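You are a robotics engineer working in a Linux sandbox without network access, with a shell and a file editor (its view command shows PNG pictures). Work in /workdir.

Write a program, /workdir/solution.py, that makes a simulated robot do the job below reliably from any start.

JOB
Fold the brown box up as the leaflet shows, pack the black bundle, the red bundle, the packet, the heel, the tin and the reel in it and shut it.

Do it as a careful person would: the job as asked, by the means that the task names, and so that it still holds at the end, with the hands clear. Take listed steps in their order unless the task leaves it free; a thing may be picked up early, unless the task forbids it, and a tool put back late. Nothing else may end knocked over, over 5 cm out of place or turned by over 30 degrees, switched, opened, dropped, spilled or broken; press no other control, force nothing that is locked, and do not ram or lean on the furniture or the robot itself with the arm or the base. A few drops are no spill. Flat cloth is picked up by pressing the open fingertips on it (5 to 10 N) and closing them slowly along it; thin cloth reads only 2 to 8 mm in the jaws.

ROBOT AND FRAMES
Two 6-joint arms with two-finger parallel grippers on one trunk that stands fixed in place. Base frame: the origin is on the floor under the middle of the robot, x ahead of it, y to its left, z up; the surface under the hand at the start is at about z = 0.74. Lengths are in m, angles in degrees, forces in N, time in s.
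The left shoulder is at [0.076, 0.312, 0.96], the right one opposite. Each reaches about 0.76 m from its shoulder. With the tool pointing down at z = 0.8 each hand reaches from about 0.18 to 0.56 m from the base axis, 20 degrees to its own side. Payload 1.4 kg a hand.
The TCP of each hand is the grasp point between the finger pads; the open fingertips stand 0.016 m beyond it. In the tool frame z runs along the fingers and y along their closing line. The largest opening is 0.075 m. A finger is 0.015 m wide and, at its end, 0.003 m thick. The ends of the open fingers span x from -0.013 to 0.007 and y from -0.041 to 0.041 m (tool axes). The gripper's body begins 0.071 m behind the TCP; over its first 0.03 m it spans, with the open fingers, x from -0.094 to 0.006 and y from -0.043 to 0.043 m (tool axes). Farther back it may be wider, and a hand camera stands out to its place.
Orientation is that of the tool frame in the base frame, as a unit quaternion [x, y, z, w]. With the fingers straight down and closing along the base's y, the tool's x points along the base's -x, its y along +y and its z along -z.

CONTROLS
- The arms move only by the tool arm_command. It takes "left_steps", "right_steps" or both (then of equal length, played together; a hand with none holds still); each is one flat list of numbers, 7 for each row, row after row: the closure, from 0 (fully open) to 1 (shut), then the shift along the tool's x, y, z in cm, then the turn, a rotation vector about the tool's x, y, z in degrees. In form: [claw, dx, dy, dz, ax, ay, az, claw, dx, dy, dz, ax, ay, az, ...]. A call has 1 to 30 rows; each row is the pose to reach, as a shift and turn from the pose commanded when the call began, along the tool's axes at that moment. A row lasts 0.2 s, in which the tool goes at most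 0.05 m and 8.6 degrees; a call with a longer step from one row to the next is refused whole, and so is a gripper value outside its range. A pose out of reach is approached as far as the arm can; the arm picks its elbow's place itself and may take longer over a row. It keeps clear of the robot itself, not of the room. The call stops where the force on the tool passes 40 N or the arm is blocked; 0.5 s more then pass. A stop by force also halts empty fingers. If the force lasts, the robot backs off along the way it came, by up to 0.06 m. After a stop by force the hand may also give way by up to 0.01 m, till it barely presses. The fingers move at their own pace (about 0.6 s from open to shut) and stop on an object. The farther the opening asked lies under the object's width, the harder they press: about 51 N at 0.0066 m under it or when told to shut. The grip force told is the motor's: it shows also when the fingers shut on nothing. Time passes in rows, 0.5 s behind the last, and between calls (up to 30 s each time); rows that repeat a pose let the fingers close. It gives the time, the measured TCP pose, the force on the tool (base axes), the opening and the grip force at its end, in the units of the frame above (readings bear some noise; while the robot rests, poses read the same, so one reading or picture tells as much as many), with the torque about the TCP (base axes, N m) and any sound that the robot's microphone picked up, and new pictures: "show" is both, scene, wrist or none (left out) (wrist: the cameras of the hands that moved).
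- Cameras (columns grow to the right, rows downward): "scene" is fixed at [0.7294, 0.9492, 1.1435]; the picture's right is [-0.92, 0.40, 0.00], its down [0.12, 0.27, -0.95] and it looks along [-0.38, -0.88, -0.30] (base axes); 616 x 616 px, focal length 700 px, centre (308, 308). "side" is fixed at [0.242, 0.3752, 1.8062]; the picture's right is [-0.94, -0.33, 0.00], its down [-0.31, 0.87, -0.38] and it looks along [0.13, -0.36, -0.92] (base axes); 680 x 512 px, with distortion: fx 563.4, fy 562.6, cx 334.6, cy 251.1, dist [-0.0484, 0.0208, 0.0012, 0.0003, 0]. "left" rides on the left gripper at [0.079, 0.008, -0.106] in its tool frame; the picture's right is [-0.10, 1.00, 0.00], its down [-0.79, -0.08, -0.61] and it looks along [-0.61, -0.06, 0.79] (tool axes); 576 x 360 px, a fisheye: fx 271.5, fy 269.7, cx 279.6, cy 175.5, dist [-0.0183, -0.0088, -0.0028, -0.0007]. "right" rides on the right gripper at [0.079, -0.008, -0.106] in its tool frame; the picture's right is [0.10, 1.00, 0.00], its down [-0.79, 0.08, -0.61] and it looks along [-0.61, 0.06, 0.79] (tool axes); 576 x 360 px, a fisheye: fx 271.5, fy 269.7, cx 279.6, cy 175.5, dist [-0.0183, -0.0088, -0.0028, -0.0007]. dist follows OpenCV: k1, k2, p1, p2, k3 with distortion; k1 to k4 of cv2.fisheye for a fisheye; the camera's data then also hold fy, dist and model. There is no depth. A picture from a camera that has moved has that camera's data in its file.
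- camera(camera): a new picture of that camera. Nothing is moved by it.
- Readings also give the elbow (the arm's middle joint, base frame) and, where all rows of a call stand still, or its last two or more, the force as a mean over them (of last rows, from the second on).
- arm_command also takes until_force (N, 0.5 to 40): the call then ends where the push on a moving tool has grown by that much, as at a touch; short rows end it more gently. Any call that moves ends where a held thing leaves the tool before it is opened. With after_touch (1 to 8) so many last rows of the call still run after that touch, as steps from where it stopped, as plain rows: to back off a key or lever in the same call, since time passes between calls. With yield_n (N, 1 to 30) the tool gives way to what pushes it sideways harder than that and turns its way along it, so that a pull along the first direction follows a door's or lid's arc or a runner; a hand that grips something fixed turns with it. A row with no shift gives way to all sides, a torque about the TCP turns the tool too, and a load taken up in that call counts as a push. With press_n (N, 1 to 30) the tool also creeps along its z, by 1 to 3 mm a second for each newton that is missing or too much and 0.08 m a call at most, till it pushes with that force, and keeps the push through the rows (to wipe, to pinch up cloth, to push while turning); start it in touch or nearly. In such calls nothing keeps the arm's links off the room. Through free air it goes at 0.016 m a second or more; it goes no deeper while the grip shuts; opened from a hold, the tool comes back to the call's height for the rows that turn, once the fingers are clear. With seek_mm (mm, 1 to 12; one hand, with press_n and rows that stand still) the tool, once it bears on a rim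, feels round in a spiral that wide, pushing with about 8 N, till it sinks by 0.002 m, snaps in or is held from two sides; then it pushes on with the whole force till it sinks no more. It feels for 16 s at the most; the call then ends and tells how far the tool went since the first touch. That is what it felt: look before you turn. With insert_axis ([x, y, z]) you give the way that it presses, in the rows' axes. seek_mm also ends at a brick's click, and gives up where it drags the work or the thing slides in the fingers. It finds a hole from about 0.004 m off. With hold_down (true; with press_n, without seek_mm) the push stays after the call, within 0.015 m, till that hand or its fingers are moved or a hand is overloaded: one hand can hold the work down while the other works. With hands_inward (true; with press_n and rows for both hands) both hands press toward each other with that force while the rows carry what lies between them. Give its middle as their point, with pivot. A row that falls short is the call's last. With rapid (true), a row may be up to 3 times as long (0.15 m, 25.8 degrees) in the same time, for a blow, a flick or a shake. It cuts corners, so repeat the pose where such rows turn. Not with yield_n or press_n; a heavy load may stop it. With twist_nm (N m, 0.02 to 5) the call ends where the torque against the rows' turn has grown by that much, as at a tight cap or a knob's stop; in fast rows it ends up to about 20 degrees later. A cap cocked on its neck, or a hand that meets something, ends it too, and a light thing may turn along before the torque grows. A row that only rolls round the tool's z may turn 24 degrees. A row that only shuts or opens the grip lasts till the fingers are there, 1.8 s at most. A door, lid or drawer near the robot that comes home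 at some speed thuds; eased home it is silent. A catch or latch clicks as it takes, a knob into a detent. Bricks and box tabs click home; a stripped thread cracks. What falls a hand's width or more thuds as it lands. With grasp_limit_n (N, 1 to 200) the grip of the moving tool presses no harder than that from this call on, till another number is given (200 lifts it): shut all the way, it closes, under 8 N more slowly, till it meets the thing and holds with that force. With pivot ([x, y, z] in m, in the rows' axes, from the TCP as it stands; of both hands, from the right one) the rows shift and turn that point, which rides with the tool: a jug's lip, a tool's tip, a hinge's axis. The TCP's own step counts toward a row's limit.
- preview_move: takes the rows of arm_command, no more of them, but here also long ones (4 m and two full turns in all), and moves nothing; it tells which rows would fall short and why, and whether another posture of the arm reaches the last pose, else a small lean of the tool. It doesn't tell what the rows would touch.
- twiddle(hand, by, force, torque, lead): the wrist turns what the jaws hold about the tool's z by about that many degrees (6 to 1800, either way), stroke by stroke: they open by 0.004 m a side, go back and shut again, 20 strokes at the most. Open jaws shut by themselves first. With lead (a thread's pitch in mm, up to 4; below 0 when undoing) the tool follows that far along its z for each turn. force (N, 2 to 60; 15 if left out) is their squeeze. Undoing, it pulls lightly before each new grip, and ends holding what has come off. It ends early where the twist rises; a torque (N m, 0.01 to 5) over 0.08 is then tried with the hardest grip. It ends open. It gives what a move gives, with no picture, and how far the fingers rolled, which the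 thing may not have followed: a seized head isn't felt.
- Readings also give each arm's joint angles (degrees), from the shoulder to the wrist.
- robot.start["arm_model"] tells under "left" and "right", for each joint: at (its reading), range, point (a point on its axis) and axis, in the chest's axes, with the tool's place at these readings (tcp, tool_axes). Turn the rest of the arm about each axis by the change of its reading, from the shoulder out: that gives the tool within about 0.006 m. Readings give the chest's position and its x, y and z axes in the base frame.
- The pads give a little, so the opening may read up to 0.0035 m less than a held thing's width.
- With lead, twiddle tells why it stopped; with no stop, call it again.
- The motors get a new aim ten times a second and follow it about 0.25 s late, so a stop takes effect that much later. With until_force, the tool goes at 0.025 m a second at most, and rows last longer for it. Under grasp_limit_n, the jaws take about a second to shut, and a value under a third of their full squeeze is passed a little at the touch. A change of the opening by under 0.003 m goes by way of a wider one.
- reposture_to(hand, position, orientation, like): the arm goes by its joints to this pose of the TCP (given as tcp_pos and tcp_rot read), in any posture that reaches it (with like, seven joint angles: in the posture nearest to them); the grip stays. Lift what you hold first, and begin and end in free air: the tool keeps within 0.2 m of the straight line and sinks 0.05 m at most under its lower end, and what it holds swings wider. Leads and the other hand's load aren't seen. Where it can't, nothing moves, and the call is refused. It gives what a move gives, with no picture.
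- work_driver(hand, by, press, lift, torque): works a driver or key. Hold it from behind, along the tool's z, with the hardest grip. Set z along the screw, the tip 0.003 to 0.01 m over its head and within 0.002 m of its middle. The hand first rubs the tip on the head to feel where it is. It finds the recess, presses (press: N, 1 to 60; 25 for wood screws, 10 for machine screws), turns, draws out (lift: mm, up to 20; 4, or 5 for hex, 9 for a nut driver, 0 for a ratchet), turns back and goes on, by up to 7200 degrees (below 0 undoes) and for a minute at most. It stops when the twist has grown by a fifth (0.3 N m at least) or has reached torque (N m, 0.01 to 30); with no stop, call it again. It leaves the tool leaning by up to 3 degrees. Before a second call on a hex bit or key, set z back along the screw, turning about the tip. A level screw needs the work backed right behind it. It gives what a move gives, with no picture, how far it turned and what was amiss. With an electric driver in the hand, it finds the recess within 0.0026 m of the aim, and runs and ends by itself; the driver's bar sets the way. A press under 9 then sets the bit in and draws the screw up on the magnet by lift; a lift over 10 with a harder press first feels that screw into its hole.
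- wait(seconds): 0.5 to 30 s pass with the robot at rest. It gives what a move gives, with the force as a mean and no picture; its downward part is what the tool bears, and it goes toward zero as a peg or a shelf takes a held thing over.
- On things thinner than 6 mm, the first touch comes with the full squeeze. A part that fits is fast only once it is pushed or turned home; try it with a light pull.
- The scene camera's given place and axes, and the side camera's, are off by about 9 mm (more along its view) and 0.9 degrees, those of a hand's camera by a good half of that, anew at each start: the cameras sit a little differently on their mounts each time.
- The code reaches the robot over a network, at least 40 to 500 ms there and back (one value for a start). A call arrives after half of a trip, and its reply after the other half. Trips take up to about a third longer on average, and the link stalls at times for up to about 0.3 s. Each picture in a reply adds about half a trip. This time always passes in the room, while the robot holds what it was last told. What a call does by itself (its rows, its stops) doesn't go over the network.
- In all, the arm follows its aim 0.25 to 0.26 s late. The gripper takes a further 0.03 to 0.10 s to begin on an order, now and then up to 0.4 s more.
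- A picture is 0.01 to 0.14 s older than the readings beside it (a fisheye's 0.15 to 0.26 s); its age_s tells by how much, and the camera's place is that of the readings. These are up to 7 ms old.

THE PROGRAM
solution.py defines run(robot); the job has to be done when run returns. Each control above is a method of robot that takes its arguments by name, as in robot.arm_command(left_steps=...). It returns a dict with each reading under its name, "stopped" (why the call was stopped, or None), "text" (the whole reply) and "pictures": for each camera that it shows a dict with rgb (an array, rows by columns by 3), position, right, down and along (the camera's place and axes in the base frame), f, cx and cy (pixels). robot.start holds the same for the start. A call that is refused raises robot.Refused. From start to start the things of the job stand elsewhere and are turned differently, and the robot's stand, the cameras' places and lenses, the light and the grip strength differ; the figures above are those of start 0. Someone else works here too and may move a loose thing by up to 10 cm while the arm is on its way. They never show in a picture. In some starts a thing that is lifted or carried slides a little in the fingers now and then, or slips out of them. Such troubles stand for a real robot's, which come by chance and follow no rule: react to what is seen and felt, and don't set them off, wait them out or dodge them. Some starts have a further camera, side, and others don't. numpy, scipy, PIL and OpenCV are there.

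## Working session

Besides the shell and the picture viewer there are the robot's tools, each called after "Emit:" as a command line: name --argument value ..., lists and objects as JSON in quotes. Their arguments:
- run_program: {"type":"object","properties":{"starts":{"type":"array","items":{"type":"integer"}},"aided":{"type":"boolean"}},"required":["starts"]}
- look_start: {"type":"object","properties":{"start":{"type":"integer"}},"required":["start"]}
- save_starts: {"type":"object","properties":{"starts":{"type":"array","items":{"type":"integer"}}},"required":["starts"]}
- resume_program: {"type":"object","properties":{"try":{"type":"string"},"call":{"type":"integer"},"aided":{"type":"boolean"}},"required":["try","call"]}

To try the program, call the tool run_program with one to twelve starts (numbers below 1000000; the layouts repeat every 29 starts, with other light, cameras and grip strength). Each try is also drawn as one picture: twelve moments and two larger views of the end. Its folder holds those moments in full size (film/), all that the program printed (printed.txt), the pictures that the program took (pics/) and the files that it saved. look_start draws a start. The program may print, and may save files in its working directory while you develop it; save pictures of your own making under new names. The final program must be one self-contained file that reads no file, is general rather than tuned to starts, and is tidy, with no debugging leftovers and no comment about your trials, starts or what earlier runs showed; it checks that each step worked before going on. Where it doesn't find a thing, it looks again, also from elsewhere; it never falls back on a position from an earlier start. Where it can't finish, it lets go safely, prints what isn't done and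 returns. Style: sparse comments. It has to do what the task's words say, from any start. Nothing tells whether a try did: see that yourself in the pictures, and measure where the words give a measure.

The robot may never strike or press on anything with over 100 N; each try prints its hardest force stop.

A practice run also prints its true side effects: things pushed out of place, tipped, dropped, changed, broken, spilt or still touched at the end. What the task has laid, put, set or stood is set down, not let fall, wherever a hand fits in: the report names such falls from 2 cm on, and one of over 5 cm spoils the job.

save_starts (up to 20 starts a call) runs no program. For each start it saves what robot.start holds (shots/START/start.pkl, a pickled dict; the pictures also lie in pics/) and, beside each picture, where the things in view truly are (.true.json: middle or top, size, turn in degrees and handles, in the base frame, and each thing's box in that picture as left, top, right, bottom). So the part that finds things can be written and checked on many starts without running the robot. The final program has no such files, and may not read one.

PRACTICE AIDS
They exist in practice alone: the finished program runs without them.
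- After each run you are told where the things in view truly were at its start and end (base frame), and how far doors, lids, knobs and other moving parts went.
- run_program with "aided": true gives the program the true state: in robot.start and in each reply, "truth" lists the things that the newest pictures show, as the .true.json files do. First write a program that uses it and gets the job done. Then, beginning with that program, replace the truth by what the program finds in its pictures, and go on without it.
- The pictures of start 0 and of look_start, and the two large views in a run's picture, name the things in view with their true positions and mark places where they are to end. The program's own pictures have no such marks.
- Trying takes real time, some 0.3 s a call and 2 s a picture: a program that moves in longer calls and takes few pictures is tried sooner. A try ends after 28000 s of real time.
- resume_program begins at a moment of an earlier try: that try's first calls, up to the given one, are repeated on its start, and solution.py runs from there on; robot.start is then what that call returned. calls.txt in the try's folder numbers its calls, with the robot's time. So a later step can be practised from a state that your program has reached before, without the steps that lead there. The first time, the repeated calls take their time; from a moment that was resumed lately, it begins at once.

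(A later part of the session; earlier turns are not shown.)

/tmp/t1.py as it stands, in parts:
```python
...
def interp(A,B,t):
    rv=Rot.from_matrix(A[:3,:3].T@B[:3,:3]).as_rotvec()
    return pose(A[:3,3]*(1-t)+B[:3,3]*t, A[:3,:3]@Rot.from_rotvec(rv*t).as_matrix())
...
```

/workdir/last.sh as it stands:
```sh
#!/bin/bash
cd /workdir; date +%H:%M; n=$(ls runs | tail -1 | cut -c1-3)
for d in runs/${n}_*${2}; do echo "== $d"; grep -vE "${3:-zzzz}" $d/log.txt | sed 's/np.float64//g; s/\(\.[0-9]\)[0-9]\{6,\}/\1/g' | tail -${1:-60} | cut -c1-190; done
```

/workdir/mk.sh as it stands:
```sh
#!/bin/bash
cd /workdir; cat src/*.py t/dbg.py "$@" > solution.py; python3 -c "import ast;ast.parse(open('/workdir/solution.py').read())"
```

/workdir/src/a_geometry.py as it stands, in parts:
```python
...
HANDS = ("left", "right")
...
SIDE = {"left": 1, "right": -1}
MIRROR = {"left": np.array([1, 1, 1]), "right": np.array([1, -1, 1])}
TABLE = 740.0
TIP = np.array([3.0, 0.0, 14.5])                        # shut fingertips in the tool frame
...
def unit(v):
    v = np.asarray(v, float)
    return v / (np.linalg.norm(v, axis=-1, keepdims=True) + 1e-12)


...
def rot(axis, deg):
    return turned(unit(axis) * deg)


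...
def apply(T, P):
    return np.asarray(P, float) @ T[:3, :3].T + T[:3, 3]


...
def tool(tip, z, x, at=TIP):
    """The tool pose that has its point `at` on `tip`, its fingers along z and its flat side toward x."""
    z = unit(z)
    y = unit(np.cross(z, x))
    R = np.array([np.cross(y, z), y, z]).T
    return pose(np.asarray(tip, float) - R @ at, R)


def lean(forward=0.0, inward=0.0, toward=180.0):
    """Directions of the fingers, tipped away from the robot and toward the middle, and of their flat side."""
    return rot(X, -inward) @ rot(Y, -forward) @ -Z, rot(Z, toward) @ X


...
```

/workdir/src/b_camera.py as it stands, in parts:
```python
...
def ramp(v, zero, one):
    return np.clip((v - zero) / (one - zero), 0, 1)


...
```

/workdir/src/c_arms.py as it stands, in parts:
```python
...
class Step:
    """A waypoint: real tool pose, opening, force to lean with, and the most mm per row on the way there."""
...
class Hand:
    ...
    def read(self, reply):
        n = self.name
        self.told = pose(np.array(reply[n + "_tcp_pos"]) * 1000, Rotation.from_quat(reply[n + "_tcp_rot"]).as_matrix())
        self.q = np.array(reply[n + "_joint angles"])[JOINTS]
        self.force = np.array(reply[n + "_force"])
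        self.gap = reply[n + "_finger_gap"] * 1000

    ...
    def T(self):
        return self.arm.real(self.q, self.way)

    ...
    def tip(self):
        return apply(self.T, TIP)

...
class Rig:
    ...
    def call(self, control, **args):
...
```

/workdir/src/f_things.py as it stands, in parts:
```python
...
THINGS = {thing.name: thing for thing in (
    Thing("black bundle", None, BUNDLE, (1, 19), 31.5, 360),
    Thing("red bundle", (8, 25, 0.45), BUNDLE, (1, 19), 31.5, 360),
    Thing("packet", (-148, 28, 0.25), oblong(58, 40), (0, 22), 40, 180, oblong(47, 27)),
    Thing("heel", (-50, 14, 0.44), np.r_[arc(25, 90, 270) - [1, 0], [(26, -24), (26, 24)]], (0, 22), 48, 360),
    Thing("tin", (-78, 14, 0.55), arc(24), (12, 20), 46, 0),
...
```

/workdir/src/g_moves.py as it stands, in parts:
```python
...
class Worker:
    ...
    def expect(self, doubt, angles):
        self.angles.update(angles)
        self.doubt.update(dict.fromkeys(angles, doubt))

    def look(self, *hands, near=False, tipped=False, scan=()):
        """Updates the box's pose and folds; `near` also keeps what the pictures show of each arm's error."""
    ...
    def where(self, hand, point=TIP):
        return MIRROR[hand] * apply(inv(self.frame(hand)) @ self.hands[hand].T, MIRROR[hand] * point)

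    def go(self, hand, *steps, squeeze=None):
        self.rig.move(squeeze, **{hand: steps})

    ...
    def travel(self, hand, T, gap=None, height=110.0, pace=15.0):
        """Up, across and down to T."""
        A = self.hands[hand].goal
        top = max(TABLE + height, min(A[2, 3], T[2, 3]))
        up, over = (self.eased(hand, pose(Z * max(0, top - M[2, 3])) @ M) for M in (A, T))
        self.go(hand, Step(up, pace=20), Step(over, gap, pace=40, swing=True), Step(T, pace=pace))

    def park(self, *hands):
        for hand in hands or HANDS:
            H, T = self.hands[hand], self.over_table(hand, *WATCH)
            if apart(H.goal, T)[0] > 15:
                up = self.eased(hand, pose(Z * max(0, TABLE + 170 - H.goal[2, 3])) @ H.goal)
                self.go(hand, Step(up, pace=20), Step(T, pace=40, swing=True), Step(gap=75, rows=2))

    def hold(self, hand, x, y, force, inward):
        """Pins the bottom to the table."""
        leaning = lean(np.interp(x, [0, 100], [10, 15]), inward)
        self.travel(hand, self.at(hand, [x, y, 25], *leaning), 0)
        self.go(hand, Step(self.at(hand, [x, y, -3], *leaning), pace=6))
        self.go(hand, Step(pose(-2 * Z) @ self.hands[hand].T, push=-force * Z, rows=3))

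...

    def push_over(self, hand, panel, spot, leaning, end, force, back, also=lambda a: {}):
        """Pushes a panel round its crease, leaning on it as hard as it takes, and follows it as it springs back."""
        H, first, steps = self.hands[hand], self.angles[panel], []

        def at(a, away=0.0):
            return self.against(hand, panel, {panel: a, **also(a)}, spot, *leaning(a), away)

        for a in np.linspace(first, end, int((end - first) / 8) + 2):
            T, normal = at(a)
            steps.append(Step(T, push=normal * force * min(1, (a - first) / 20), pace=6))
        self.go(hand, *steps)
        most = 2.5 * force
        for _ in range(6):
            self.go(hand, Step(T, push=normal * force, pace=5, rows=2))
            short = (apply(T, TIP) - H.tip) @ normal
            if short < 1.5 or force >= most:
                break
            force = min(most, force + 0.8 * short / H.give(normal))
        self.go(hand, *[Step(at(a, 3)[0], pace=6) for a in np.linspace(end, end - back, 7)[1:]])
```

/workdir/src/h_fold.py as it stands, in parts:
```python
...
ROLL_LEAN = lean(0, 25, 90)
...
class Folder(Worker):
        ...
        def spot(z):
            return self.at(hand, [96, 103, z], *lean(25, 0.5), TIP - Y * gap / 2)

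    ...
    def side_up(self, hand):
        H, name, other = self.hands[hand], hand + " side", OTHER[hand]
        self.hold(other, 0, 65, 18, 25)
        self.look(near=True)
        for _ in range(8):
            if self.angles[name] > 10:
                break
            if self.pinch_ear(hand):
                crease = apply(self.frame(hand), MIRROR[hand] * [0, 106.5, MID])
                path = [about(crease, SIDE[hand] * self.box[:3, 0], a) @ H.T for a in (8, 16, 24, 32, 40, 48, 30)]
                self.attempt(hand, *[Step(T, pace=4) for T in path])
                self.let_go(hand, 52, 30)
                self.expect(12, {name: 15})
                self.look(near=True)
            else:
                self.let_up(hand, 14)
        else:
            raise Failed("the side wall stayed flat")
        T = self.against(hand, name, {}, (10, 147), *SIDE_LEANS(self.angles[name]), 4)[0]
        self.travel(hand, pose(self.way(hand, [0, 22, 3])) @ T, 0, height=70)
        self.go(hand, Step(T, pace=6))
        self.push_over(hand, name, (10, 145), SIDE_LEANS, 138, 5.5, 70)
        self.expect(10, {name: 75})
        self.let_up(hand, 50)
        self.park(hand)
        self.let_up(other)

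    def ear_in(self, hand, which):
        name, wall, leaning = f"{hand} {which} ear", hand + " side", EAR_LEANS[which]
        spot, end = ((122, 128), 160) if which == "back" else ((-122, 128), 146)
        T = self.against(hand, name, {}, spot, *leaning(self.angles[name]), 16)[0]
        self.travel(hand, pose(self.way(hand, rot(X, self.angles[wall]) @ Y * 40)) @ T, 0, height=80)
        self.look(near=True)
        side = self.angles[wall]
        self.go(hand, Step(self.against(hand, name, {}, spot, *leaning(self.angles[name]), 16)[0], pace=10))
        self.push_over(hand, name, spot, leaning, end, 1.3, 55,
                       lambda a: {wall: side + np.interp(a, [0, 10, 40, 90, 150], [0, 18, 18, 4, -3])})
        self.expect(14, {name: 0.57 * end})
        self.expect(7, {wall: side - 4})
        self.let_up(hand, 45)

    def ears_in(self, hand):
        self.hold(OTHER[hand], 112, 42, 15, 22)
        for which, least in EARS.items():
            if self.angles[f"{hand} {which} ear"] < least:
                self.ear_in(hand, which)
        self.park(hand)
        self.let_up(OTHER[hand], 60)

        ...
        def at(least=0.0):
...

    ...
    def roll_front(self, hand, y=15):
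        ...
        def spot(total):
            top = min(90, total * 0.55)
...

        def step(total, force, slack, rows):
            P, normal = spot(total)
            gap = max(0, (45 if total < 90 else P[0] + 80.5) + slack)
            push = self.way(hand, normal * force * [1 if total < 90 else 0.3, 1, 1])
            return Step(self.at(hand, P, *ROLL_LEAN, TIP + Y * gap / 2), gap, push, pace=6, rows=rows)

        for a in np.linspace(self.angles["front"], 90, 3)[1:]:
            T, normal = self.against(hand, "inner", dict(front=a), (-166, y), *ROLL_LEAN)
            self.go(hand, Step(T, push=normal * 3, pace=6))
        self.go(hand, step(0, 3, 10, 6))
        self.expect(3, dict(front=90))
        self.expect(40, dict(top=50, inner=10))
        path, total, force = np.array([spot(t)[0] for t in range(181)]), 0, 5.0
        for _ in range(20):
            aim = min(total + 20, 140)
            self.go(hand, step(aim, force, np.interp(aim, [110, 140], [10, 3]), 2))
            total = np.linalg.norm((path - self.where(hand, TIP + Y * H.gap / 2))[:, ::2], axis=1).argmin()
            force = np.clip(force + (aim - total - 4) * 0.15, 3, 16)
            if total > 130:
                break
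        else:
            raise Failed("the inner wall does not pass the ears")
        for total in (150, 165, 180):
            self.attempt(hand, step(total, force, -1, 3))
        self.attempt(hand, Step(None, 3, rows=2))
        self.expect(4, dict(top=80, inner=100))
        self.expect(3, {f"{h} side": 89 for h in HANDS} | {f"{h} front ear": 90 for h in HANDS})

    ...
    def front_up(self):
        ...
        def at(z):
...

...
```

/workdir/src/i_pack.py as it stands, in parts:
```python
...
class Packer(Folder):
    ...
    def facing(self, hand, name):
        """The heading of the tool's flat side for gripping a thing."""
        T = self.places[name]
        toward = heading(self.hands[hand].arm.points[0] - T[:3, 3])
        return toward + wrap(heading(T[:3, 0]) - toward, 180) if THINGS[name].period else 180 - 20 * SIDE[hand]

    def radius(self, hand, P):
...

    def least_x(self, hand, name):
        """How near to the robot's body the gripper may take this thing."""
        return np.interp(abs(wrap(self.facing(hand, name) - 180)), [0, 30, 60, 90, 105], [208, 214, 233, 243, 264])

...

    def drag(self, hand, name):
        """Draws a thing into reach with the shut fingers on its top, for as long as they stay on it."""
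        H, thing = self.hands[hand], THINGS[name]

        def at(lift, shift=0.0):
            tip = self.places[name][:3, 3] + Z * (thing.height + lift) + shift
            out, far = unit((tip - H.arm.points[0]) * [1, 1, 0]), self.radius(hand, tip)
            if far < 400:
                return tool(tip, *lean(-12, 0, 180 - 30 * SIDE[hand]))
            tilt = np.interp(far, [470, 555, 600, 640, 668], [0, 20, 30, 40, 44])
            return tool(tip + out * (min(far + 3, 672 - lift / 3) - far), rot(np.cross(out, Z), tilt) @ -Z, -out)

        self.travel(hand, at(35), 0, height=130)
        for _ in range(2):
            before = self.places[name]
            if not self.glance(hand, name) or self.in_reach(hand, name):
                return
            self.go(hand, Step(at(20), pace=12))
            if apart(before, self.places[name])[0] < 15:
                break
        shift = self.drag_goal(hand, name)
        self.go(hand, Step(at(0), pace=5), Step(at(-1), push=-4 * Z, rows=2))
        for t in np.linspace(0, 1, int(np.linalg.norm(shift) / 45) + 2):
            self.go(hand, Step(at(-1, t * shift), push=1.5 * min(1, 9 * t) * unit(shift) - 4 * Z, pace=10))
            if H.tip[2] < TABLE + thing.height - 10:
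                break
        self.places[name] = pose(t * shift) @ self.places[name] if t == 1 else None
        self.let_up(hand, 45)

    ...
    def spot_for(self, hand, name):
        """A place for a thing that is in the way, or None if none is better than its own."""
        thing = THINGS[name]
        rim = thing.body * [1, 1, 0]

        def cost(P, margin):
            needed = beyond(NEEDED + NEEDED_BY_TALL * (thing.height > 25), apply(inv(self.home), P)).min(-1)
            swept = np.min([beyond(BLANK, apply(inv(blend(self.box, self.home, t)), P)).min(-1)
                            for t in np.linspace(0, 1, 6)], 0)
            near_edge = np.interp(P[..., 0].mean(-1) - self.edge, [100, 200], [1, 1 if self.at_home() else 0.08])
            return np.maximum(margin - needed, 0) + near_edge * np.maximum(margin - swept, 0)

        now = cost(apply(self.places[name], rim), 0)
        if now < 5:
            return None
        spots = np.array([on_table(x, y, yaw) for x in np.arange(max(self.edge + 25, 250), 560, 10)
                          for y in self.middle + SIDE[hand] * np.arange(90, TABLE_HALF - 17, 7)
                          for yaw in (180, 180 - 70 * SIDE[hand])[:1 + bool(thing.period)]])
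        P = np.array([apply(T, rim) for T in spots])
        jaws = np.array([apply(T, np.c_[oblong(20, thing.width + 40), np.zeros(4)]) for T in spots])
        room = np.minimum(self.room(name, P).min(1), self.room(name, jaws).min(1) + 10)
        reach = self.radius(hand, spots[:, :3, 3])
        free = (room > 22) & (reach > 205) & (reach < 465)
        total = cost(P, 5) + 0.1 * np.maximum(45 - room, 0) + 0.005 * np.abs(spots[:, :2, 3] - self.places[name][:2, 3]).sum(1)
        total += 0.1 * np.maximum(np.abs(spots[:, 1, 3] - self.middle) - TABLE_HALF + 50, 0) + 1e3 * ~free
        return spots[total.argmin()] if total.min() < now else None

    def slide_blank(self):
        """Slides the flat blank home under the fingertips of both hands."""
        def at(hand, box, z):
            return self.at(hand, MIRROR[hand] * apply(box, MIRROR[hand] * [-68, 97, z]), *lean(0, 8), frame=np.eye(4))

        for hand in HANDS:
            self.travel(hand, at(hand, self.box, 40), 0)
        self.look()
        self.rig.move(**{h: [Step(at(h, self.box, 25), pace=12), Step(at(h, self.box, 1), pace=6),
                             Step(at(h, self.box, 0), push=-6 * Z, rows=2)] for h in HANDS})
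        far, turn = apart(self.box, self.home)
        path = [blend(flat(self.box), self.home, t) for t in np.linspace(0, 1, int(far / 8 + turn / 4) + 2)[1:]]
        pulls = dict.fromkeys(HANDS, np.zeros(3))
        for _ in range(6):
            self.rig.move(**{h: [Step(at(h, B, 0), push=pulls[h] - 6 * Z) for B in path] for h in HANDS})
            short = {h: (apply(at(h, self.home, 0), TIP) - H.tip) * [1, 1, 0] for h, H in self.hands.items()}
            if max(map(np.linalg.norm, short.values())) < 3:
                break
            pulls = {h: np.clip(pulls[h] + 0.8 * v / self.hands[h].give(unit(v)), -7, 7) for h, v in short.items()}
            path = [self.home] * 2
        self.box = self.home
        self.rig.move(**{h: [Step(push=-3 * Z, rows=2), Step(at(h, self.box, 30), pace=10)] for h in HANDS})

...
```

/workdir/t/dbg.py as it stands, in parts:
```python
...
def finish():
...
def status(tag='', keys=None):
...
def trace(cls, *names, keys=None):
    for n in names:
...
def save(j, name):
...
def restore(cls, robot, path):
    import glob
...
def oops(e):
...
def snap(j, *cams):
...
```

Emit:
run_program --starts '[0,2,7,11]' --aided true

```text
start 0: the program ran to its end; ended at 164 s after 92 calls; force stops 0; side effects: none; picture: runs/079_start0/film.png
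truly, at the start (base frame, m): brown box middle [0.304, 0.002, 0.741], turned -93.0 degrees; black bundle middle [0.366, 0.256, 0.75], turned 17.0 degrees; brown box inside top [0.306, 0.002, 0.743], turned -93.0 degrees; red bundle middle [0.257, -0.262, 0.75], turned -96.0 degrees; packet middle [0.507, 0.242, 0.751], turned 58.0 degrees; heel middle [0.569, -0.205, 0.751], turned -49.0 degrees; tin middle [0.361, -0.246, 0.75], turned -85.0 degrees; reel middle [0.651, 0.275, 0.755], turned 37.0 degrees; brown box right side middle [0.298, -0.129, 0.741], turned to 0.0 degrees (shut 90.0, open 0.0); brown box right front ear middle [0.193, -0.124, 0.741], turned to -0.0 degrees (shut 90.0, open 0.0); brown box right back ear middle [0.401, -0.134, 0.741], turned to 0.0 degrees (shut 90.0, open 0.0); brown box front wall middle [0.201, 0.007, 0.741], turned to -0.0 degrees (shut 90.0, open 0.0); brown box back wall middle [0.408, -0.003, 0.741], turned to -0.0 degrees (shut 90.0, open 0.0); brown box wall top middle [0.173, 0.008, 0.741], turned to -0.0 degrees (shut 90.0, open 0.0); brown box right lid wing middle [0.504, -0.129, 0.741], turned to 0.0 degrees (shut 90.0, open 0.0); brown box inner wall middle [0.145, 0.009, 0.741], turned to -0.0 degrees (shut 90.0, open 0.0)
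truly, at the end (base frame, m): brown box middle [0.304, 0.002, 0.741], turned -93.0 degrees; black bundle middle [0.369, 0.291, 0.75], turned 91.0 degrees; brown box inside top [0.306, 0.002, 0.743], turned -93.0 degrees; red bundle middle [0.257, -0.262, 0.75], turned -96.0 degrees; packet middle [0.507, 0.242, 0.751], turned 58.0 degrees; heel middle [0.569, -0.205, 0.751], turned -49.0 degrees; tin middle [0.361, -0.246, 0.75], turned -85.0 degrees; reel middle [0.651, 0.275, 0.755], turned 37.0 degrees; brown box right front ear middle [0.193, -0.124, 0.741], turned to -0.0 degrees (shut 90.0, open 0.0); brown box left front ear middle [0.206, 0.137, 0.741], turned to -0.0 degrees (shut 90.0, open 0.0); brown box right side middle [0.298, -0.129, 0.741], turned to 0.0 degrees (shut 90.0, open 0.0); brown box left side middle [0.31, 0.133, 0.741], turned to 0.0 degrees (shut 90.0, open 0.0); brown box front wall middle [0.201, 0.007, 0.741], turned to -0.0 degrees (shut 90.0, open 0.0); brown box wall top middle [0.173, 0.008, 0.741], turned to -0.0 degrees (shut 90.0, open 0.0); brown box inner wall middle [0.145, 0.009, 0.741], turned to -0.0 degrees (shut 90.0, open 0.0); brown box right back ear middle [0.401, -0.134, 0.741], turned to 0.0 degrees (shut 90.0, open 0.0)
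truly, parts that move: brown box right side turns from 90 (shut) to 0 (open) degrees: 0 at the start, 0 to 0 on the way, 0 at the end; brown box right front ear turns from 90 (shut) to 0 (open) degrees: -0 at the start, -0 to -0 on the way, -0 at the end; brown box right back ear turns from 90 (shut) to 0 (open) degrees: 0 at the start, 0 to 0 on the way, 0 at the end; brown box front wall turns from 90 (shut) to 0 (open) degrees: -0 at the start, -0 to -0 on the way, -0 at the end; brown box back wall turns from 90 (shut) to 0 (open) degrees: -0 at the start, -0 to -0 on the way, -0 at the end; brown box wall top turns from 90 (shut) to 0 (open) degrees: -0 at the start, -0 to -0 on the way, -0 at the end; brown box right lid wing turns from 90 (shut) to 0 (open) degrees: 0 at the start, 0 to 0 on the way, 0 at the end; brown box inner wall turns from 90 (shut) to 0 (open) degrees: -0 at the start, -0 to -0 on the way, -0 at the end
OOPS Stopped("left hand out of reach, approached as far as the arm can: row 6 (row 6: the arm would meet the robot's body; short by 0.003 m and 0.0 degrees)") ['run:1822', 'prepare:1693', 'slide_blank:1657', 'move:454', 'play:492']
calls 92 pics 45 real 156 cpu 32 start 02:35:49

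start 2: the program ran to its end; ended at 566 s after 286 calls; force stops 0; side effects: none; picture: runs/079_start2/film.png
truly, at the start (base frame, m): brown box middle [0.409, 0.034, 0.741], turned -59.0 degrees; black bundle middle [0.325, 0.266, 0.75], turned -65.0 degrees; brown box inside top [0.41, 0.035, 0.743], turned -59.0 degrees; red bundle middle [0.308, -0.223, 0.75], turned -178.0 degrees; packet middle [0.697, 0.256, 0.751], turned -81.0 degrees; heel middle [0.626, -0.196, 0.751], turned 1.0 degrees; tin middle [0.503, -0.239, 0.75], turned -160.0 degrees; reel middle [0.445, 0.285, 0.755], turned 174.0 degrees; brown box left back ear middle [0.431, 0.2, 0.741], turned to 0.0 degrees (shut 90.0, open 0.0); brown box left side middle [0.342, 0.147, 0.741], turned to 0.0 degrees (shut 90.0, open 0.0); brown box left lid wing middle [0.524, 0.243, 0.741], turned to 0.0 degrees (shut 90.0, open 0.0); brown box left front ear middle [0.252, 0.094, 0.741], turned to -0.0 degrees (shut 90.0, open 0.0); brown box back wall middle [0.498, 0.087, 0.741], turned to -0.0 degrees (shut 90.0, open 0.0); yellow duster middle [0.373, -0.576, 0.74]; brown box lid middle [0.583, 0.137, 0.741], turned to 0.0 degrees (shut 90.0, open 0.0); brown box front wall middle [0.32, -0.018, 0.741], turned to -0.0 degrees (shut 90.0, open 0.0)
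truly, at the end (base frame, m): brown box middle [0.357, 0.022, 0.741], turned -90.0 degrees; black bundle middle [0.325, 0.266, 0.75], turned -65.0 degrees; brown box inside top [0.359, 0.022, 0.743], turned -90.0 degrees; red bundle middle [0.308, -0.223, 0.75], turned -178.0 degrees; packet middle [0.516, 0.242, 0.751], turned -84.0 degrees; heel middle [0.406, -0.244, 0.751], turned -91.0 degrees; tin middle [0.503, -0.239, 0.75], turned -160.0 degrees; reel middle [0.473, 0.315, 0.755], turned -168.0 degrees; brown box left side middle [0.357, 0.131, 0.766], turned to 83.9 degrees (shut 90.0, open 0.0); brown box left front ear middle [0.257, 0.147, 0.764], turned to -35.2 degrees (shut 90.0, open 0.0); brown box left back ear middle [0.455, 0.147, 0.764], turned to -35.3 degrees (shut 90.0, open 0.0); brown box right side middle [0.358, -0.097, 0.763], turned to 61.7 degrees (shut 90.0, open 0.0); brown box right front ear middle [0.253, -0.097, 0.763], turned to -1.0 degrees (shut 90.0, open 0.0); brown box right back ear middle [0.461, -0.097, 0.763], turned to -1.0 degrees (shut 90.0, open 0.0); brown box front wall middle [0.254, 0.021, 0.742], turned to 0.0 degrees (shut 90.0, open 0.0); brown box wall top middle [0.226, 0.021, 0.742], turned to 0.0 degrees (shut 90.0, open 0.0)
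truly, parts that move: brown box left back ear turns from 90 (shut) to 0 (open) degrees: 0 at the start, -73 to 2.5 on the way, -35.3 at the end; brown box left side turns from 90 (shut) to 0 (open) degrees: 0 at the start, 0 to 159.5 on the way, 83.9 at the end; brown box left lid wing turns from 90 (shut) to 0 (open) degrees: 0 at the start, 0 to 0 on the way, 0 at the end; brown box left front ear turns from 90 (shut) to 0 (open) degrees: -0 at the start, -73.1 to 0.2 on the way, -35.2 at the end; brown box back wall turns from 90 (shut) to 0 (open) degrees: -0 at the start, -0 to 0.1 on the way, 0 at the end; brown box lid turns from 90 (shut) to 0 (open) degrees: 0 at the start, 0 to 0 on the way, 0 at the end; brown box front wall turns from 90 (shut) to 0 (open) degrees: -0 at the start, -0 to 0.1 on the way, 0 at the end; brown box right front ear turns from 90 (shut) to 0 (open) degrees: -0 at the start, -3.7 to 0.1 on the way, -1 at the end
calls 286 pics 96 real 442 cpu 58 start 02:35:50

start 7: the program ran to its end; ended at 261 s after 180 calls; force stops 0; side effects: none; picture: runs/079_start7/film.png
truly, at the start (base frame, m): brown box middle [0.41, -0.048, 0.741], turned -116.0 degrees; black bundle middle [0.661, 0.072, 0.75], turned -74.0 degrees; brown box inside top [0.412, -0.049, 0.743], turned -116.0 degrees; red bundle middle [0.295, -0.308, 0.75], turned -157.0 degrees; packet middle [0.394, 0.188, 0.751], turned -21.0 degrees; heel middle [0.389, -0.306, 0.751], turned -108.0 degrees; tin middle [0.665, -0.325, 0.75], turned 37.0 degrees; reel middle [0.206, 0.162, 0.755], turned -60.0 degrees; brown box inner wall middle [0.267, 0.02, 0.741], turned to -0.0 degrees (shut 90.0, open 0.0); brown box right side middle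 [0.353, -0.167, 0.741], turned to 0.0 degrees (shut 90.0, open 0.0); brown box wall top middle [0.291, 0.008, 0.741], turned to -0.0 degrees (shut 90.0, open 0.0); brown box front wall middle [0.316, -0.004, 0.741], turned to -0.0 degrees (shut 90.0, open 0.0); brown box right back ear middle [0.447, -0.211, 0.741], turned to 0.0 degrees (shut 90.0, open 0.0); brown box right front ear middle [0.259, -0.121, 0.741], turned to -0.0 degrees (shut 90.0, open 0.0); brown box left front ear middle [0.372, 0.115, 0.741], turned to -0.0 degrees (shut 90.0, open 0.0); brown box left side middle [0.467, 0.07, 0.741], turned to 0.0 degrees (shut 90.0, open 0.0)
truly, at the end (base frame, m): brown box middle [0.41, -0.048, 0.741], turned -116.0 degrees; black bundle middle [0.661, 0.072, 0.75], turned -74.0 degrees; brown box inside top [0.412, -0.049, 0.743], turned -116.0 degrees; red bundle middle [0.295, -0.308, 0.75], turned -157.0 degrees; packet middle [0.394, 0.188, 0.751], turned -21.0 degrees; heel middle [0.389, -0.306, 0.751], turned -108.0 degrees; tin middle [0.665, -0.325, 0.75], turned 37.0 degrees; reel middle [0.233, 0.164, 0.755], turned -60.0 degrees; brown box right side middle [0.353, -0.167, 0.741], turned to 0.0 degrees (shut 90.0, open 0.0); brown box right back ear middle [0.447, -0.211, 0.741], turned to 0.0 degrees (shut 90.0, open 0.0); brown box left front ear middle [0.372, 0.115, 0.741], turned to -0.0 degrees (shut 90.0, open 0.0); brown box right front ear middle [0.259, -0.121, 0.741], turned to -0.0 degrees (shut 90.0, open 0.0); brown box right lid wing middle [0.543, -0.246, 0.741], turned to 0.0 degrees (shut 90.0, open 0.0); brown box left side middle [0.467, 0.07, 0.741], turned to 0.0 degrees (shut 90.0, open 0.0); brown box back wall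 middle [0.504, -0.093, 0.741], turned to -0.0 degrees (shut 90.0, open 0.0); brown box inner wall middle [0.267, 0.02, 0.741], turned to -0.0 degrees (shut 90.0, open 0.0)
truly, parts that move: brown box inner wall turns from 90 (shut) to 0 (open) degrees: -0 at the start, -0 to -0 on the way, -0 at the end; brown box right side turns from 90 (shut) to 0 (open) degrees: 0 at the start, 0 to 0 on the way, 0 at the end; brown box wall top turns from 90 (shut) to 0 (open) degrees: -0 at the start, -0 to -0 on the way, -0 at the end; brown box front wall turns from 90 (shut) to 0 (open) degrees: -0 at the start, -0 to -0 on the way, -0 at the end; brown box right back ear turns from 90 (shut) to 0 (open) degrees: 0 at the start, 0 to 0 on the way, 0 at the end; brown box right front ear turns from 90 (shut) to 0 (open) degrees: -0 at the start, -0 to -0 on the way, -0 at the end; brown box left front ear turns from 90 (shut) to 0 (open) degrees: -0 at the start, -0 to -0 on the way, -0 at the end; brown box left side turns from 90 (shut) to 0 (open) degrees: 0 at the start, 0 to 0 on the way, 0 at the end
OOPS Failed('the reel could not be moved') ['run:1822', 'prepare:1688', 'clear_away:1677', 'bring:1606']
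calls 180 pics 77 real 241 cpu 33 start 02:35:51

start 11: the program ran to its end; ended at 494 s after 271 calls; force stops 0; side effects: none; picture: runs/079_start11/film.png
truly, at the start (base frame, m): brown box middle [0.445, -0.01, 0.741], turned -90.0 degrees; black bundle middle [0.456, 0.185, 0.75], turned -95.0 degrees; brown box inside top [0.446, -0.01, 0.743], turned -90.0 degrees; red bundle middle [0.347, -0.236, 0.75], turned -147.0 degrees; packet middle [0.728, 0.161, 0.751], turned -18.0 degrees; heel middle [0.566, -0.228, 0.751], turned -13.0 degrees; tin middle [0.74, -0.229, 0.75], turned 52.0 degrees; reel middle [0.549, 0.257, 0.755], turned -16.0 degrees; yellow duster middle [0.423, -0.627, 0.74]; brown box right front ear middle [0.339, -0.14, 0.741], turned to -0.0 degrees (shut 90.0, open 0.0); brown box left front ear middle [0.34, 0.122, 0.741], turned to -0.0 degrees (shut 90.0, open 0.0)
truly, at the end (base frame, m): brown box middle [0.361, -0.017, 0.741], turned -90.0 degrees; black bundle middle [0.454, 0.225, 0.75], turned -162.0 degrees; brown box inside top [0.363, -0.017, 0.743], turned -90.0 degrees; red bundle middle [0.342, -0.284, 0.75], turned -90.0 degrees; packet middle [0.524, 0.203, 0.751], turned -17.0 degrees; heel middle [0.526, -0.232, 0.751], turned -39.0 degrees; tin middle [0.51, -0.302, 0.75], turned 29.0 degrees; reel middle [0.525, 0.259, 0.755], turned -17.0 degrees; brown box right side middle [0.36, -0.136, 0.763], turned to 60.9 degrees (shut 90.0, open 0.0); brown box right front ear middle [0.255, -0.135, 0.763], turned to -0.8 degrees (shut 90.0, open 0.0); brown box left side middle [0.362, 0.099, 0.764], turned to 66.4 degrees (shut 90.0, open 0.0); brown box left front ear middle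 [0.257, 0.1, 0.764], turned to -0.6 degrees (shut 90.0, open 0.0); brown box right back ear middle [0.463, -0.137, 0.763], turned to -0.9 degrees (shut 90.0, open 0.0); brown box left back ear middle [0.466, 0.099, 0.764], turned to -0.6 degrees (shut 90.0, open 0.0); brown box front wall middle [0.257, -0.016, 0.742], turned to 0.1 degrees (shut 90.0, open 0.0); brown box wall top middle [0.23, -0.016, 0.742], turned to -0.0 degrees (shut 90.0, open 0.0)
truly, parts that move: brown box right front ear turns from 90 (shut) to 0 (open) degrees: -0 at the start, -5.3 to 0.3 on the way, -0.8 at the end; brown box left front ear turns from 90 (shut) to 0 (open) degrees: -0 at the start, -8.3 to 0.2 on the way, -0.6 at the end; brown box right side turns from 90 (shut) to 0 (open) degrees: 0 at the start, 0 to 137.2 on the way, 60.9 at the end; brown box left side turns from 90 (shut) to 0 (open) degrees: 0 at the start, 0 to 138.6 on the way, 66.4 at the end; brown box wall top turns from 90 (shut) to 0 (open) degrees: -0 at the start, -0 to -0 on the way, -0 at the end; brown box inner wall turns from 90 (shut) to 0 (open) degrees: -0 at the start, -0 to -0 on the way, -0 at the end; brown box front wall turns from 90 (shut) to 0 (open) degrees: -0 at the start, -0 to 0.2 on the way, 0.1 at the end; brown box right back ear turns from 90 (shut) to 0 (open) degrees: 0 at the start, -5.3 to 1.4 on the way, -0.9 at the end
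calls 271 pics 89 real 408 cpu 58 start 02:35:52
```

```bash
cd /workdir && ./last.sh 60 '' 'look (pinch|prep|slide|calib)|STOP.*left the|^calls|OOPS'
```

```text
02:43
== runs/079_start0
#80 pick left black bundle g31.8/74.9 (304,2) y-3 t0 
   STOP 92 ['left', 'right'] rm can: row 6 (row 6: the arm would meet the robot's body; short by 0.003 m and 0.0 degrees)
#92 !! slide_blank left hand out of reach, approached as far as the arm can: row 6 (row 6: the arm would meet the robot's body; short by 0.003 m and 0.0 degrees) (304,2) y-3 t0 
== runs/079_start11
#80 pick right red bundle g74.9/32.5 (445,-10) y0 t0 
#91 pick left black bundle g32.3/75.1 (445,-10) y0 t0 
#108 slide_blank  g0.2/0.0 (371,-17) y0 t0 
#131 slide_blank  g0.0/0.0 (360,-20) y-2 t0 
#149 drag left reel g0.0/74.6 (360,-20) y-2 t0 
#158 drag right heel g75.2/0.0 (360,-20) y-2 t0 
#170 drag left packet g0.0/74.8 (360,-20) y-2 t0 
#184 drag right tin g75.0/0.0 (360,-20) y-2 t0 
home [358.9 -16. ] {'bla': [94.0, 252.0], 'red': [-8.0, -266.0], 'pac': [149.0, 235.0], 'hee': [151.0, -215.0], 'tin': [156.0, -284.0], 'ree': [155.0, 286.0]}
== saved a at call 187 t None
#192 look side_up lr n124 s0.95 box err [2, -4, 0] 1 
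   pinch left True 42.0
#209 look side_up lr n73 s0.96 box err [1, -2, 0] -0 Lside=18(+1)
  max 134.8 [ 0.1 -3.7 -4.1] [-0.3  3.8  1.5]
 rest 138 5.5 0 71.7
  max 137.9 [ 0.1 -3.7 -4.1] [-1.6  3.   6.6]
  max 138.6
 rest 138 5.5 15 82.5
  max 82.5 [ 0.1 -3.  -8.5] [ 0.1 -0.8 -0.4]
 rest 160 9 0 49.8
#230 look sides lr n186 s0.99 box err [1, -1, 0] -0 Lside=66(-0)
#235 look side_up lr n117 s0.93 box err [-1, 0, 0] -0 
   pinch right True 42.2
#251 look side_up lr n64 s0.94 box err [1, -2, 0] 1 Rside=20(-0)
  max 135.6 [-0.   3.7 -4.1] [-0.4 -4.4  1.5]
 rest 138 5.5 0 72.2
  max 137.2 [-0.   3.7 -4.1] [-3.4 -3.   5.1]
 rest 138 5.5 0 76.9
  max 76.9 [  0.1   2.  -11.8] [-0.2  1.5  4.3]
 rest 170 12 0 52.0
#271 look sides lr n192 s0.98 box err [1, -1, 0] -0 Rside=61(+1)
== saved b at call 271 t None
== runs/079_start2
#80 pick left reel g32.4/74.7 (409,34) y31 t0 
#99 slide_blank  g0.0/0.0 (367,24) y7 t0 
#124 slide_blank  g0.0/0.0 (356,22) y0 t0 
#144 drag right heel g75.4/0.0 (356,22) y0 t0 
#163 drag right heel g75.4/0.1 (356,22) y0 t0 
#171 pick right heel g75.4/48.6 (356,22) y0 t0 
#187 drag left packet g0.0/74.4 (356,22) y0 t0 
home [355.  30.] {'bla': [-28.0, 240.0], 'red': [-44.0, -251.0], 'pac': [157.0, 220.0], 'hee': [55.0, -271.0], 'tin': [152.0, -268.0], 'ree': [112.0, 282.0]}
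== saved a at call 190 t None
#195 look side_up lr n123 s0.95 box err [-2, -2, 0] 1 
   pinch left False 38.7
   pinch left True 42.3
#223 look side_up lr n71 s0.96 box err [2, 0, 0] 1 Lside=19(-0)
  max 135.8 [ 0.1 -3.7 -4.1] [-0.9  4.4  1.2]
 rest 138 5.5 0 73.2
  max 138.3 [ 0.1 -3.7 -4.1] [-2.3  4.2  5.9]
  max 138.9
 rest 138 5.5 15 82.7
  max 159.5 [  0.1  -3.7 -10. ] [-0.6  0.8 12.3]
 rest 160 9 0 90.7
#245 look sides lr n164 s0.88 box err [0, 0, 0] 1 Lside=91(-0) Lfear=-35(+35) Lbear=-35(+35)
#250 look side_up lr n111 s0.85 box err [2, 3, 0] 0 Lfear=-35(+35) Lbear=-35(+35)
   pinch right True 42.3
#266 look side_up lr n65 s0.84 box err [1, 1, 0] 1 Lfear=-35(+35) Lbear=-35(+35) Rside=20(-1)
  max 135.3 [-0.   3.7 -4.1] [-1.3 -4.   1.8]
 rest 138 5.5 0 73.1
  max 136.4 [-0.   3.7 -4.1] [-3.  -1.4  5.9]
 rest 138 5.5 0 77.6
  max 77.6 [  0.    2.  -11.8] [-1.6  0.5  6.6]
 rest 170 12 0 48.9
#286 look sides lr n171 s0.89 box err [1, -1, 0] 1 Lfear=-35(+35) Lbear=-35(+35) Rside=62(-0)
== saved b at call 286 t None
== runs/079_start7
#81 drag left reel g0.0/74.8 (410,-48) y-26 t0 
   STOP 85 ['left'] rm can: row 7 (row 7: the arm would meet the robot's body; short by 0.003 m and 0.0 degrees)
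#85 !! pick left hand out of reach, approached as far as the arm can: row 7 (row 7: the arm would meet the robot's body; short by 0.003 m and 0.0 degrees) (410,-48) y-26 t0 
   STOP 103 ['left'] rm can: row 6 (row 6: the arm would meet the robot's body; short by 0.003 m and 0.0 degrees)
#103 !! pick left hand out of reach, approached as far as the arm can: row 6 (row 6: the arm would meet the robot's body; short by 0.003 m and 0.0 degrees) (410,-48) y-26 t0 
   STOP 121 ['left'] rm can: row 6 (row 6: the arm would meet the robot's body; short by 0.007 m and 0.0 degrees)
#121 !! pick left hand out of reach, approached as far as the arm can: row 6 (row 6: the arm would meet the robot's body; short by 0.007 m and 0.0 degrees) (410,-48) y-26 t0 
   STOP 139 ['left'] rm can: row 6 (row 6: the arm would meet the robot's body; short by 0.004 m and 0.0 degrees)
#139 !! pick left hand out of reach, approached as far as the arm can: row 6 (row 6: the arm would meet the robot's body; short by 0.004 m and 0.0 degrees) (410,-48) y-26 t0 
   STOP 157 ['left'] rm can: row 6 (row 6: the arm would meet the robot's body; short by 0.006 m and 0.0 degrees)
#157 !! pick left hand out of reach, approached as far as the arm can: row 6 (row 6: the arm would meet the robot's body; short by 0.006 m and 0.0 degrees) (410,-48) y-26 t0 
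   STOP 175 ['left'] rm can: row 6 (row 6: the arm would meet the robot's body; short by 0.005 m and 0.0 degrees)
#175 !! pick left hand out of reach, approached as far as the arm can: row 6 (row 6: the arm would meet the robot's body; short by 0.005 m and 0.0 degrees) (410,-48) y-26 t0 
```

```bash
cd /workdir
python3 - <<'E'
p='src/i_pack.py';s=open(p).read()
s=s.replace("[0, 30, 60, 90, 105], [208, 214, 233, 243, 264])","[0, 30, 60, 90, 105], [292, 286, 254, 246, 266])")
s=s.replace("if THINGS[name].period else 180 - 20 * SIDE[hand]","if THINGS[name].period else \\\n            180 - SIDE[hand] * (70 if T[0, 3] < 300 else 20)")
s=s.replace('''    def drag(self, hand, name):''','''    def fingertip(self, hand, tip):
        """The pose for pressing on a point. It leans only about the closing line, which keeps the pads lowest."""
        out, far = unit((tip - self.hands[hand].arm.points[0]) * [1, 1, 0]), self.radius(hand, tip)
        if tip[0] < 320:
            return tool(tip, *lean(-14, 0, 180 - 30 * SIDE[hand]))
        tilt = np.interp(far, [460, 555, 600, 640, 668], [0, 20, 30, 40, 44])
        return tool(tip - out * max(0, far - 680 + (tip[2] - TABLE) / 3), rot(np.cross(out, Z), tilt) @ -Z, -out)

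    def drag(self, hand, name):''')
a=s.index("            tip = self.places[name][:3, 3] + Z * (thing.height + lift) + shift\n");b=s.index("        self.travel(hand, at(35), 0, height=130)")
s=s[:a]+'''            return self.fingertip(hand, self.places[name][:3, 3] + Z * (thing.height + lift) + shift)

'''+s[b:]
s=s.replace('''        if tip[0] < 320:
            return tool(tip, *lean(-14, 0, 180 - 30 * SIDE[hand]))
        tilt = np.interp(far, [460, 555, 600, 640, 668], [0, 20, 30, 40, 44])
''','''        tilt = np.interp(far, [460, 555, 600, 640, 668], [0, 20, 30, 40, 44]) - 15 * ramp(tip[0], 330, 270)
''')
s=s.replace('''            return self.at(hand, MIRROR[hand] * apply(box, MIRROR[hand] * [-68, 97, z]), *lean(0, 8), frame=np.eye(4))
''','''            return self.fingertip(hand, apply(box, MIRROR[hand] * [68, 97, z]))
''')
s=s.replace('"""Slides the flat blank home under the fingertips of both hands."""','"""Slides the flat blank home under the fingertips of both hands, far enough apart to turn it."""')
s=s.replace("for x in np.arange(max(self.edge + 25, 250), 560, 10)","for x in np.arange(max(self.edge + 25, 260), 560, 10)")
s=s.replace("for yaw in (180, 180 - 70 * SIDE[hand])[:1 + bool(thing.period)]])","for yaw in (180 - 70 * SIDE[hand], 180)[:1 + (x > 298)]])")
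open(p,'w').write(s)
p='src/g_moves.py';s=open(p).read()
s=s.replace("def push_over(self, hand, panel, spot, leaning, end, force, back, also=lambda a: {}):","def push_over(self, hand, panel, spot, leaning, end, force, back, dwell=0, also=lambda a: {}):")
s=s.replace('''        self.go(hand, *[Step(at(a, 3)[0], pace=6)''','''        self.wait(dwell)
        self.go(hand, *[Step(at(a, 3)[0], pace=6)''')
s=s.replace('''    def hold(self, hand''','''    def wait(self, seconds):
        for part in range(seconds, 0, -30):
            self.rig.call("wait", seconds=min(part, 30))

    def hold(self, hand''')
open(p,'w').write(s)
p='src/h_fold.py';s=open(p).read()
s=s.replace("SIDE_LEANS, 138, 5.5, 70)","SIDE_LEANS, 138, 6.5, 62, P['sd'][hand])").replace("self.expect(10, {name: 75})","self.expect(10, {name: 82})")
s=s.replace('''spot, end = ((122, 128), 160) if which == "back" else ((-122, 128), 146)''','''spot, end, dwell = P[name]''').replace("leaning, end, 1.3, 55,\n","leaning, end, 1.3, 55, dwell,\n")
s=s.replace("        path, total, force = np.array([spot(t)[0]","        hook(self,'roll0')\n        path, total, force = np.array([spot(t)[0]").replace("            if total > 130:\n","            hook(self,f'aim {aim} total {total} force {force:.1f}')\n            if total > 130:\n")
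s=s.replace("            P, normal = spot(total)","            P_, normal = spot(total)").replace("P[0] + 80.5","P_[0] + 80.5").replace("self.at(hand, P, *ROLL_LEAN, TIP + Y * gap / 2)","self.at(hand, P_, *ROLL_LEAN, TIP + Y * gap / 2)")
open(p,'w').write(s)
E
cat > t/x3.py <<'E'
P={'sd':{'left':60,'right':30},'right front ear':((-122,122),140,10),'right back ear':((122,122),150,15),'left front ear':((-122,122),120,0),'left back ear':((122,122),150,15)}
trace(Folder,'push_over','side_up','ears_in',keys=('side','ear'))
trace(Folder,'take_wall','raise_front','latch_front',keys=('front','top','inner','side'))
def hook(j,tag):
    H=j.hands['left'];status(f"{tag} tip{j.where('left',TIP+Y*H.gap/2)[::2]}",('front','top','inner','Lside','left side'))
def run(robot):
    j=restore(Packer,robot,'079_start11/a')
    try:
        for h in HANDS: j.side_up(h);j.park();j.look()
        for k in range(2): j.wait(30);snap(j,'scene');status('wait')
        save(j,'b')
        for h in HANDS[::-1]: j.ears_in(h);j.park();j.look()
        save(j,'c')
        j.front_up();j.park();j.look();save(j,'e')
    except Exception as e: oops(e)
    finish()
E
./mk.sh t/x3.py
```

```text
(no output)
```

Emit:
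resume_program --try "079_start11" --call 187 --aided true

```text
start 11: the program ran to its end; ended at 841 s after 173 calls; force stops 1, the hardest at 40 N; side effects: fb box right side is still touched; picture: runs/080_start11/film.png
truly, at the start (base frame, m): brown box middle [0.445, -0.01, 0.741], turned -90.0 degrees; black bundle middle [0.456, 0.185, 0.75], turned -95.0 degrees; brown box inside top [0.446, -0.01, 0.743], turned -90.0 degrees; red bundle middle [0.347, -0.236, 0.75], turned -147.0 degrees; packet middle [0.728, 0.161, 0.751], turned -18.0 degrees; heel middle [0.566, -0.228, 0.751], turned -13.0 degrees; tin middle [0.74, -0.229, 0.75], turned 52.0 degrees; reel middle [0.549, 0.257, 0.755], turned -16.0 degrees; yellow duster middle [0.423, -0.627, 0.74]; brown box right front ear middle [0.339, -0.14, 0.741], turned to -0.0 degrees (shut 90.0, open 0.0); brown box left front ear middle [0.34, 0.122, 0.741], turned to -0.0 degrees (shut 90.0, open 0.0)
truly, at the end (base frame, m): brown box middle [0.362, -0.022, 0.741], turned -91.0 degrees; black bundle middle [0.454, 0.225, 0.75], turned -161.0 degrees; brown box inside top [0.363, -0.022, 0.743], turned -91.0 degrees; red bundle middle [0.342, -0.284, 0.75], turned -90.0 degrees; packet middle [0.523, 0.202, 0.751], turned -18.0 degrees; heel middle [0.519, -0.234, 0.751], turned -13.0 degrees; tin middle [0.508, -0.303, 0.75], turned 41.0 degrees; reel middle [0.524, 0.259, 0.755], turned -17.0 degrees; brown box right side middle [0.36, -0.128, 0.766], turned to 90.5 degrees (shut 90.0, open 0.0); brown box front wall middle [0.258, -0.02, 0.742], turned to -0.0 degrees (shut 90.0, open 0.0); brown box right back ear middle [0.433, -0.102, 0.766], turned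 to 95.2 degrees (shut 90.0, open 0.0); brown box wall top middle [0.231, -0.019, 0.744], turned to 43.2 degrees (shut 90.0, open 0.0); brown box left front ear middle [0.271, 0.069, 0.771], turned to 54.5 degrees (shut 90.0, open 0.0); brown box inner wall middle [0.211, -0.019, 0.763], turned to 0.7 degrees (shut 90.0, open 0.0); brown box right front ear middle [0.267, -0.103, 0.766], turned to 54.5 degrees (shut 90.0, open 0.0); brown box left side middle [0.364, 0.09, 0.766], turned to 76.1 degrees (shut 90.0, open 0.0)
truly, parts that move: brown box right front ear turns from 90 (shut) to 0 (open) degrees: -0 at the start, -4.3 to 94 on the way, 54.5 at the end; brown box left front ear turns from 90 (shut) to 0 (open) degrees: -0 at the start, -7.4 to 54.8 on the way, 54.5 at the end; brown box right side turns from 90 (shut) to 0 (open) degrees: 0 at the start, 0 to 136.5 on the way, 90.5 at the end; brown box left side turns from 90 (shut) to 0 (open) degrees: 0 at the start, 0 to 138.1 on the way, 76.1 at the end; brown box wall top turns from 90 (shut) to 0 (open) degrees: -0 at the start, -0 to 89.4 on the way, 43.2 at the end; brown box inner wall turns from 90 (shut) to 0 (open) degrees: -0 at the start, -0 to 9.9 on the way, 0.7 at the end; brown box front wall turns from 90 (shut) to 0 (open) degrees: -0 at the start, -13.9 to 7.6 on the way, -0 at the end; brown box right back ear turns from 90 (shut) to 0 (open) degrees: 0 at the start, -4.3 to 161.6 on the way, 95.2 at the end
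OOPS Failed('the left hand missed its grip') ['run:1817', 'front_up:1322', 'latch_front:1308', 'check_grip:1219']
calls 173 pics 34 real 453 cpu 18 start 02:45:06
```

```bash
cd /workdir && ./last.sh 70 '' 'look (pinch|prep|slide|calib|side|ear)|STOP.*left the|^calls|OOPS' | sed 's/([0-9]*,-*[0-9]*) y-*[0-9]* t0//'
```

```text
02:53
== runs/080_start11
   STOP 28 ['left'] stopped in row 3 (left hand): the force on the tool passed its limit at 40 N (the readings are from after the 
#43 push_over left left side g0.0/0.2  Lside=82
#46 side_up left g74.3/0.2  Lside=82
#49 look run lr n183 s0.99 box err [1, -1, 0] 0 Lside=82(+1)
#76 push_over right right side g0.0/0.0  Rside=81 Lside=82
#79 side_up right g0.0/75.2  Lside=82 Rside=81
#82 look run lr n186 s0.99 box err [0, 0, 0] 1 Rside=81(+0)
#84 wait  Rside=81 Lside=82
#86 wait  Rside=81 Lside=82
== saved b at call 86 t None
#99 push_over right right front ear g0.0/0.1  Rfear=54
#109 push_over right right back ear g0.0/0.1  Rbear=99 Rside=76 Lside=82
#112 ears_in right g0.0/75.3  Lside=82 Rbear=96 Rside=75
#115 look run lr n183 s0.99 box err [1, -1, 0] -0 Rside=75(-1) Rfear=54(+0) Rbear=96(-1)
#127 push_over left left front ear g0.0/0.0  Lfear=55 Rbear=96
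#137 push_over left left back ear g0.0/0.0  Lbear=89 Rbear=96 Lside=77 Rside=75
   OFF 140 right 25 mm 2.3 deg [20.9 48.  78.1 34.7 73.4 21.5] [ 0.8  0.7 -1.5]
#140 ears_in left g74.9/0.0  Rbear=96 Rside=75 Lbear=89 Lside=76 Rfear=54
#143 look run lr n176 s0.98 box err [1, -1, 0] 0 Lside=76(+0) Lfear=55(+0) Lbear=89(-1)
== saved c at call 143 t None
#146 look take_wall lr n143 s0.98 box err [-1, -3, 0] 0 
#148 take_wall right g74.9/2.3  Rside=85 Rfear=54
#158 raise_front left g0.0/2.1  Rside=86 top=43 Lfear=54 Rfear=55
#161 look front_up lr n49 s0.71 box err [0, -4, 0] 1 front=-0(+91) top=43(-46?) inner=1(-4?)
#164 roll0 tip[-67.5 104.6]  Lfear=54 top=43 Rfear=54
#165 aim 20 total 41 force 3.0 tip[-45.8 100. ]  Lfear=54 Rfear=54 top=43
#166 aim 61 total 68 force 3.0 tip[-41.6  71.6]  Lfear=54 top=43 Rfear=54 Lside=76
#167 aim 88 total 103 force 3.0 tip[-43.   48.4]  Lfear=54 top=43 Rfear=54 Lside=76
#168 aim 123 total 144 force 3.0 tip[-51.6  25.3]  Lfear=54 top=43 Rfear=54 Lside=76
#173 !! latch_front the left hand missed its grip  Rside=90 Rbear=95 top=43 Lfear=54 Rfear=54 Lside=76
```

```bash
cd /workdir; head -3 runs/080_start11/calls.txt; tail -2 runs/080_start11/calls.txt; grep -n "wait" runs/080_start11/calls.txt; grep -E "look ear_in" runs/080_start11/log.txt | cut -c1-150; grep -E "pinch|side_up" runs/080_start11/log.txt | cut -c1-70
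```

```text
1 2.2 s arm_command
2 2.6 s camera
3 2.7 s camera
359 839.0 s arm_command
360 840.6 s arm_command
228:228 412.6 s wait
229:229 443.1 s wait
262:262 538.2 s wait
270:270 587.4 s wait
272:272 618.1 s wait
285:285 652.4 s wait
295:295 691.0 s wait
323:323 769.9 s wait
#92 look ear_in lr n94 s0.85 box err [-3, 0, 0] 1 
#103 look ear_in lr n65 s0.88 box err [-5, 2, 0] -1 Rside=81(-1)
#121 look ear_in lr n109 s0.91 box err [-1, -3, 0] 0 
#131 look ear_in lr n72 s0.91 box err [-3, -3, 0] 0 Lside=81(-0)
#5 look side_up lr n122 s0.95 box err [0, -4, 0] 0 
#7 look pinch_ear l n42 s0.98 box err [0, 0, 0] -0 
#9 look pinch_ear l n42 s0.95 box err [1, 0, 0] 0 
#21 look pinch_ear l n42 s0.98 box err [2, -1, 0] 1 
#23 look pinch_ear l n43 s0.96 box err [1, 0, 0] 0 
#36 look side_up lr n71 s0.96 box err [1, -3, 0] 1 Lside=19(+1)
#46 side_up left g74.3/0.2 (360,-17) y-1 t0 Lside=82
#54 look side_up lr n121 s0.92 box err [-4, 2, 0] 0 
#56 look pinch_ear r n44 s0.98 box err [-2, -3, 0] 1 
#58 look pinch_ear r n43 s0.98 box err [1, -3, 0] 0 
#70 look side_up lr n67 s0.92 box err [-2, 0, 0] 1 Rside=19(-0)
#79 side_up right g0.0/75.2 (361,-18) y-1 t0 Lside=82 Rside=81
```

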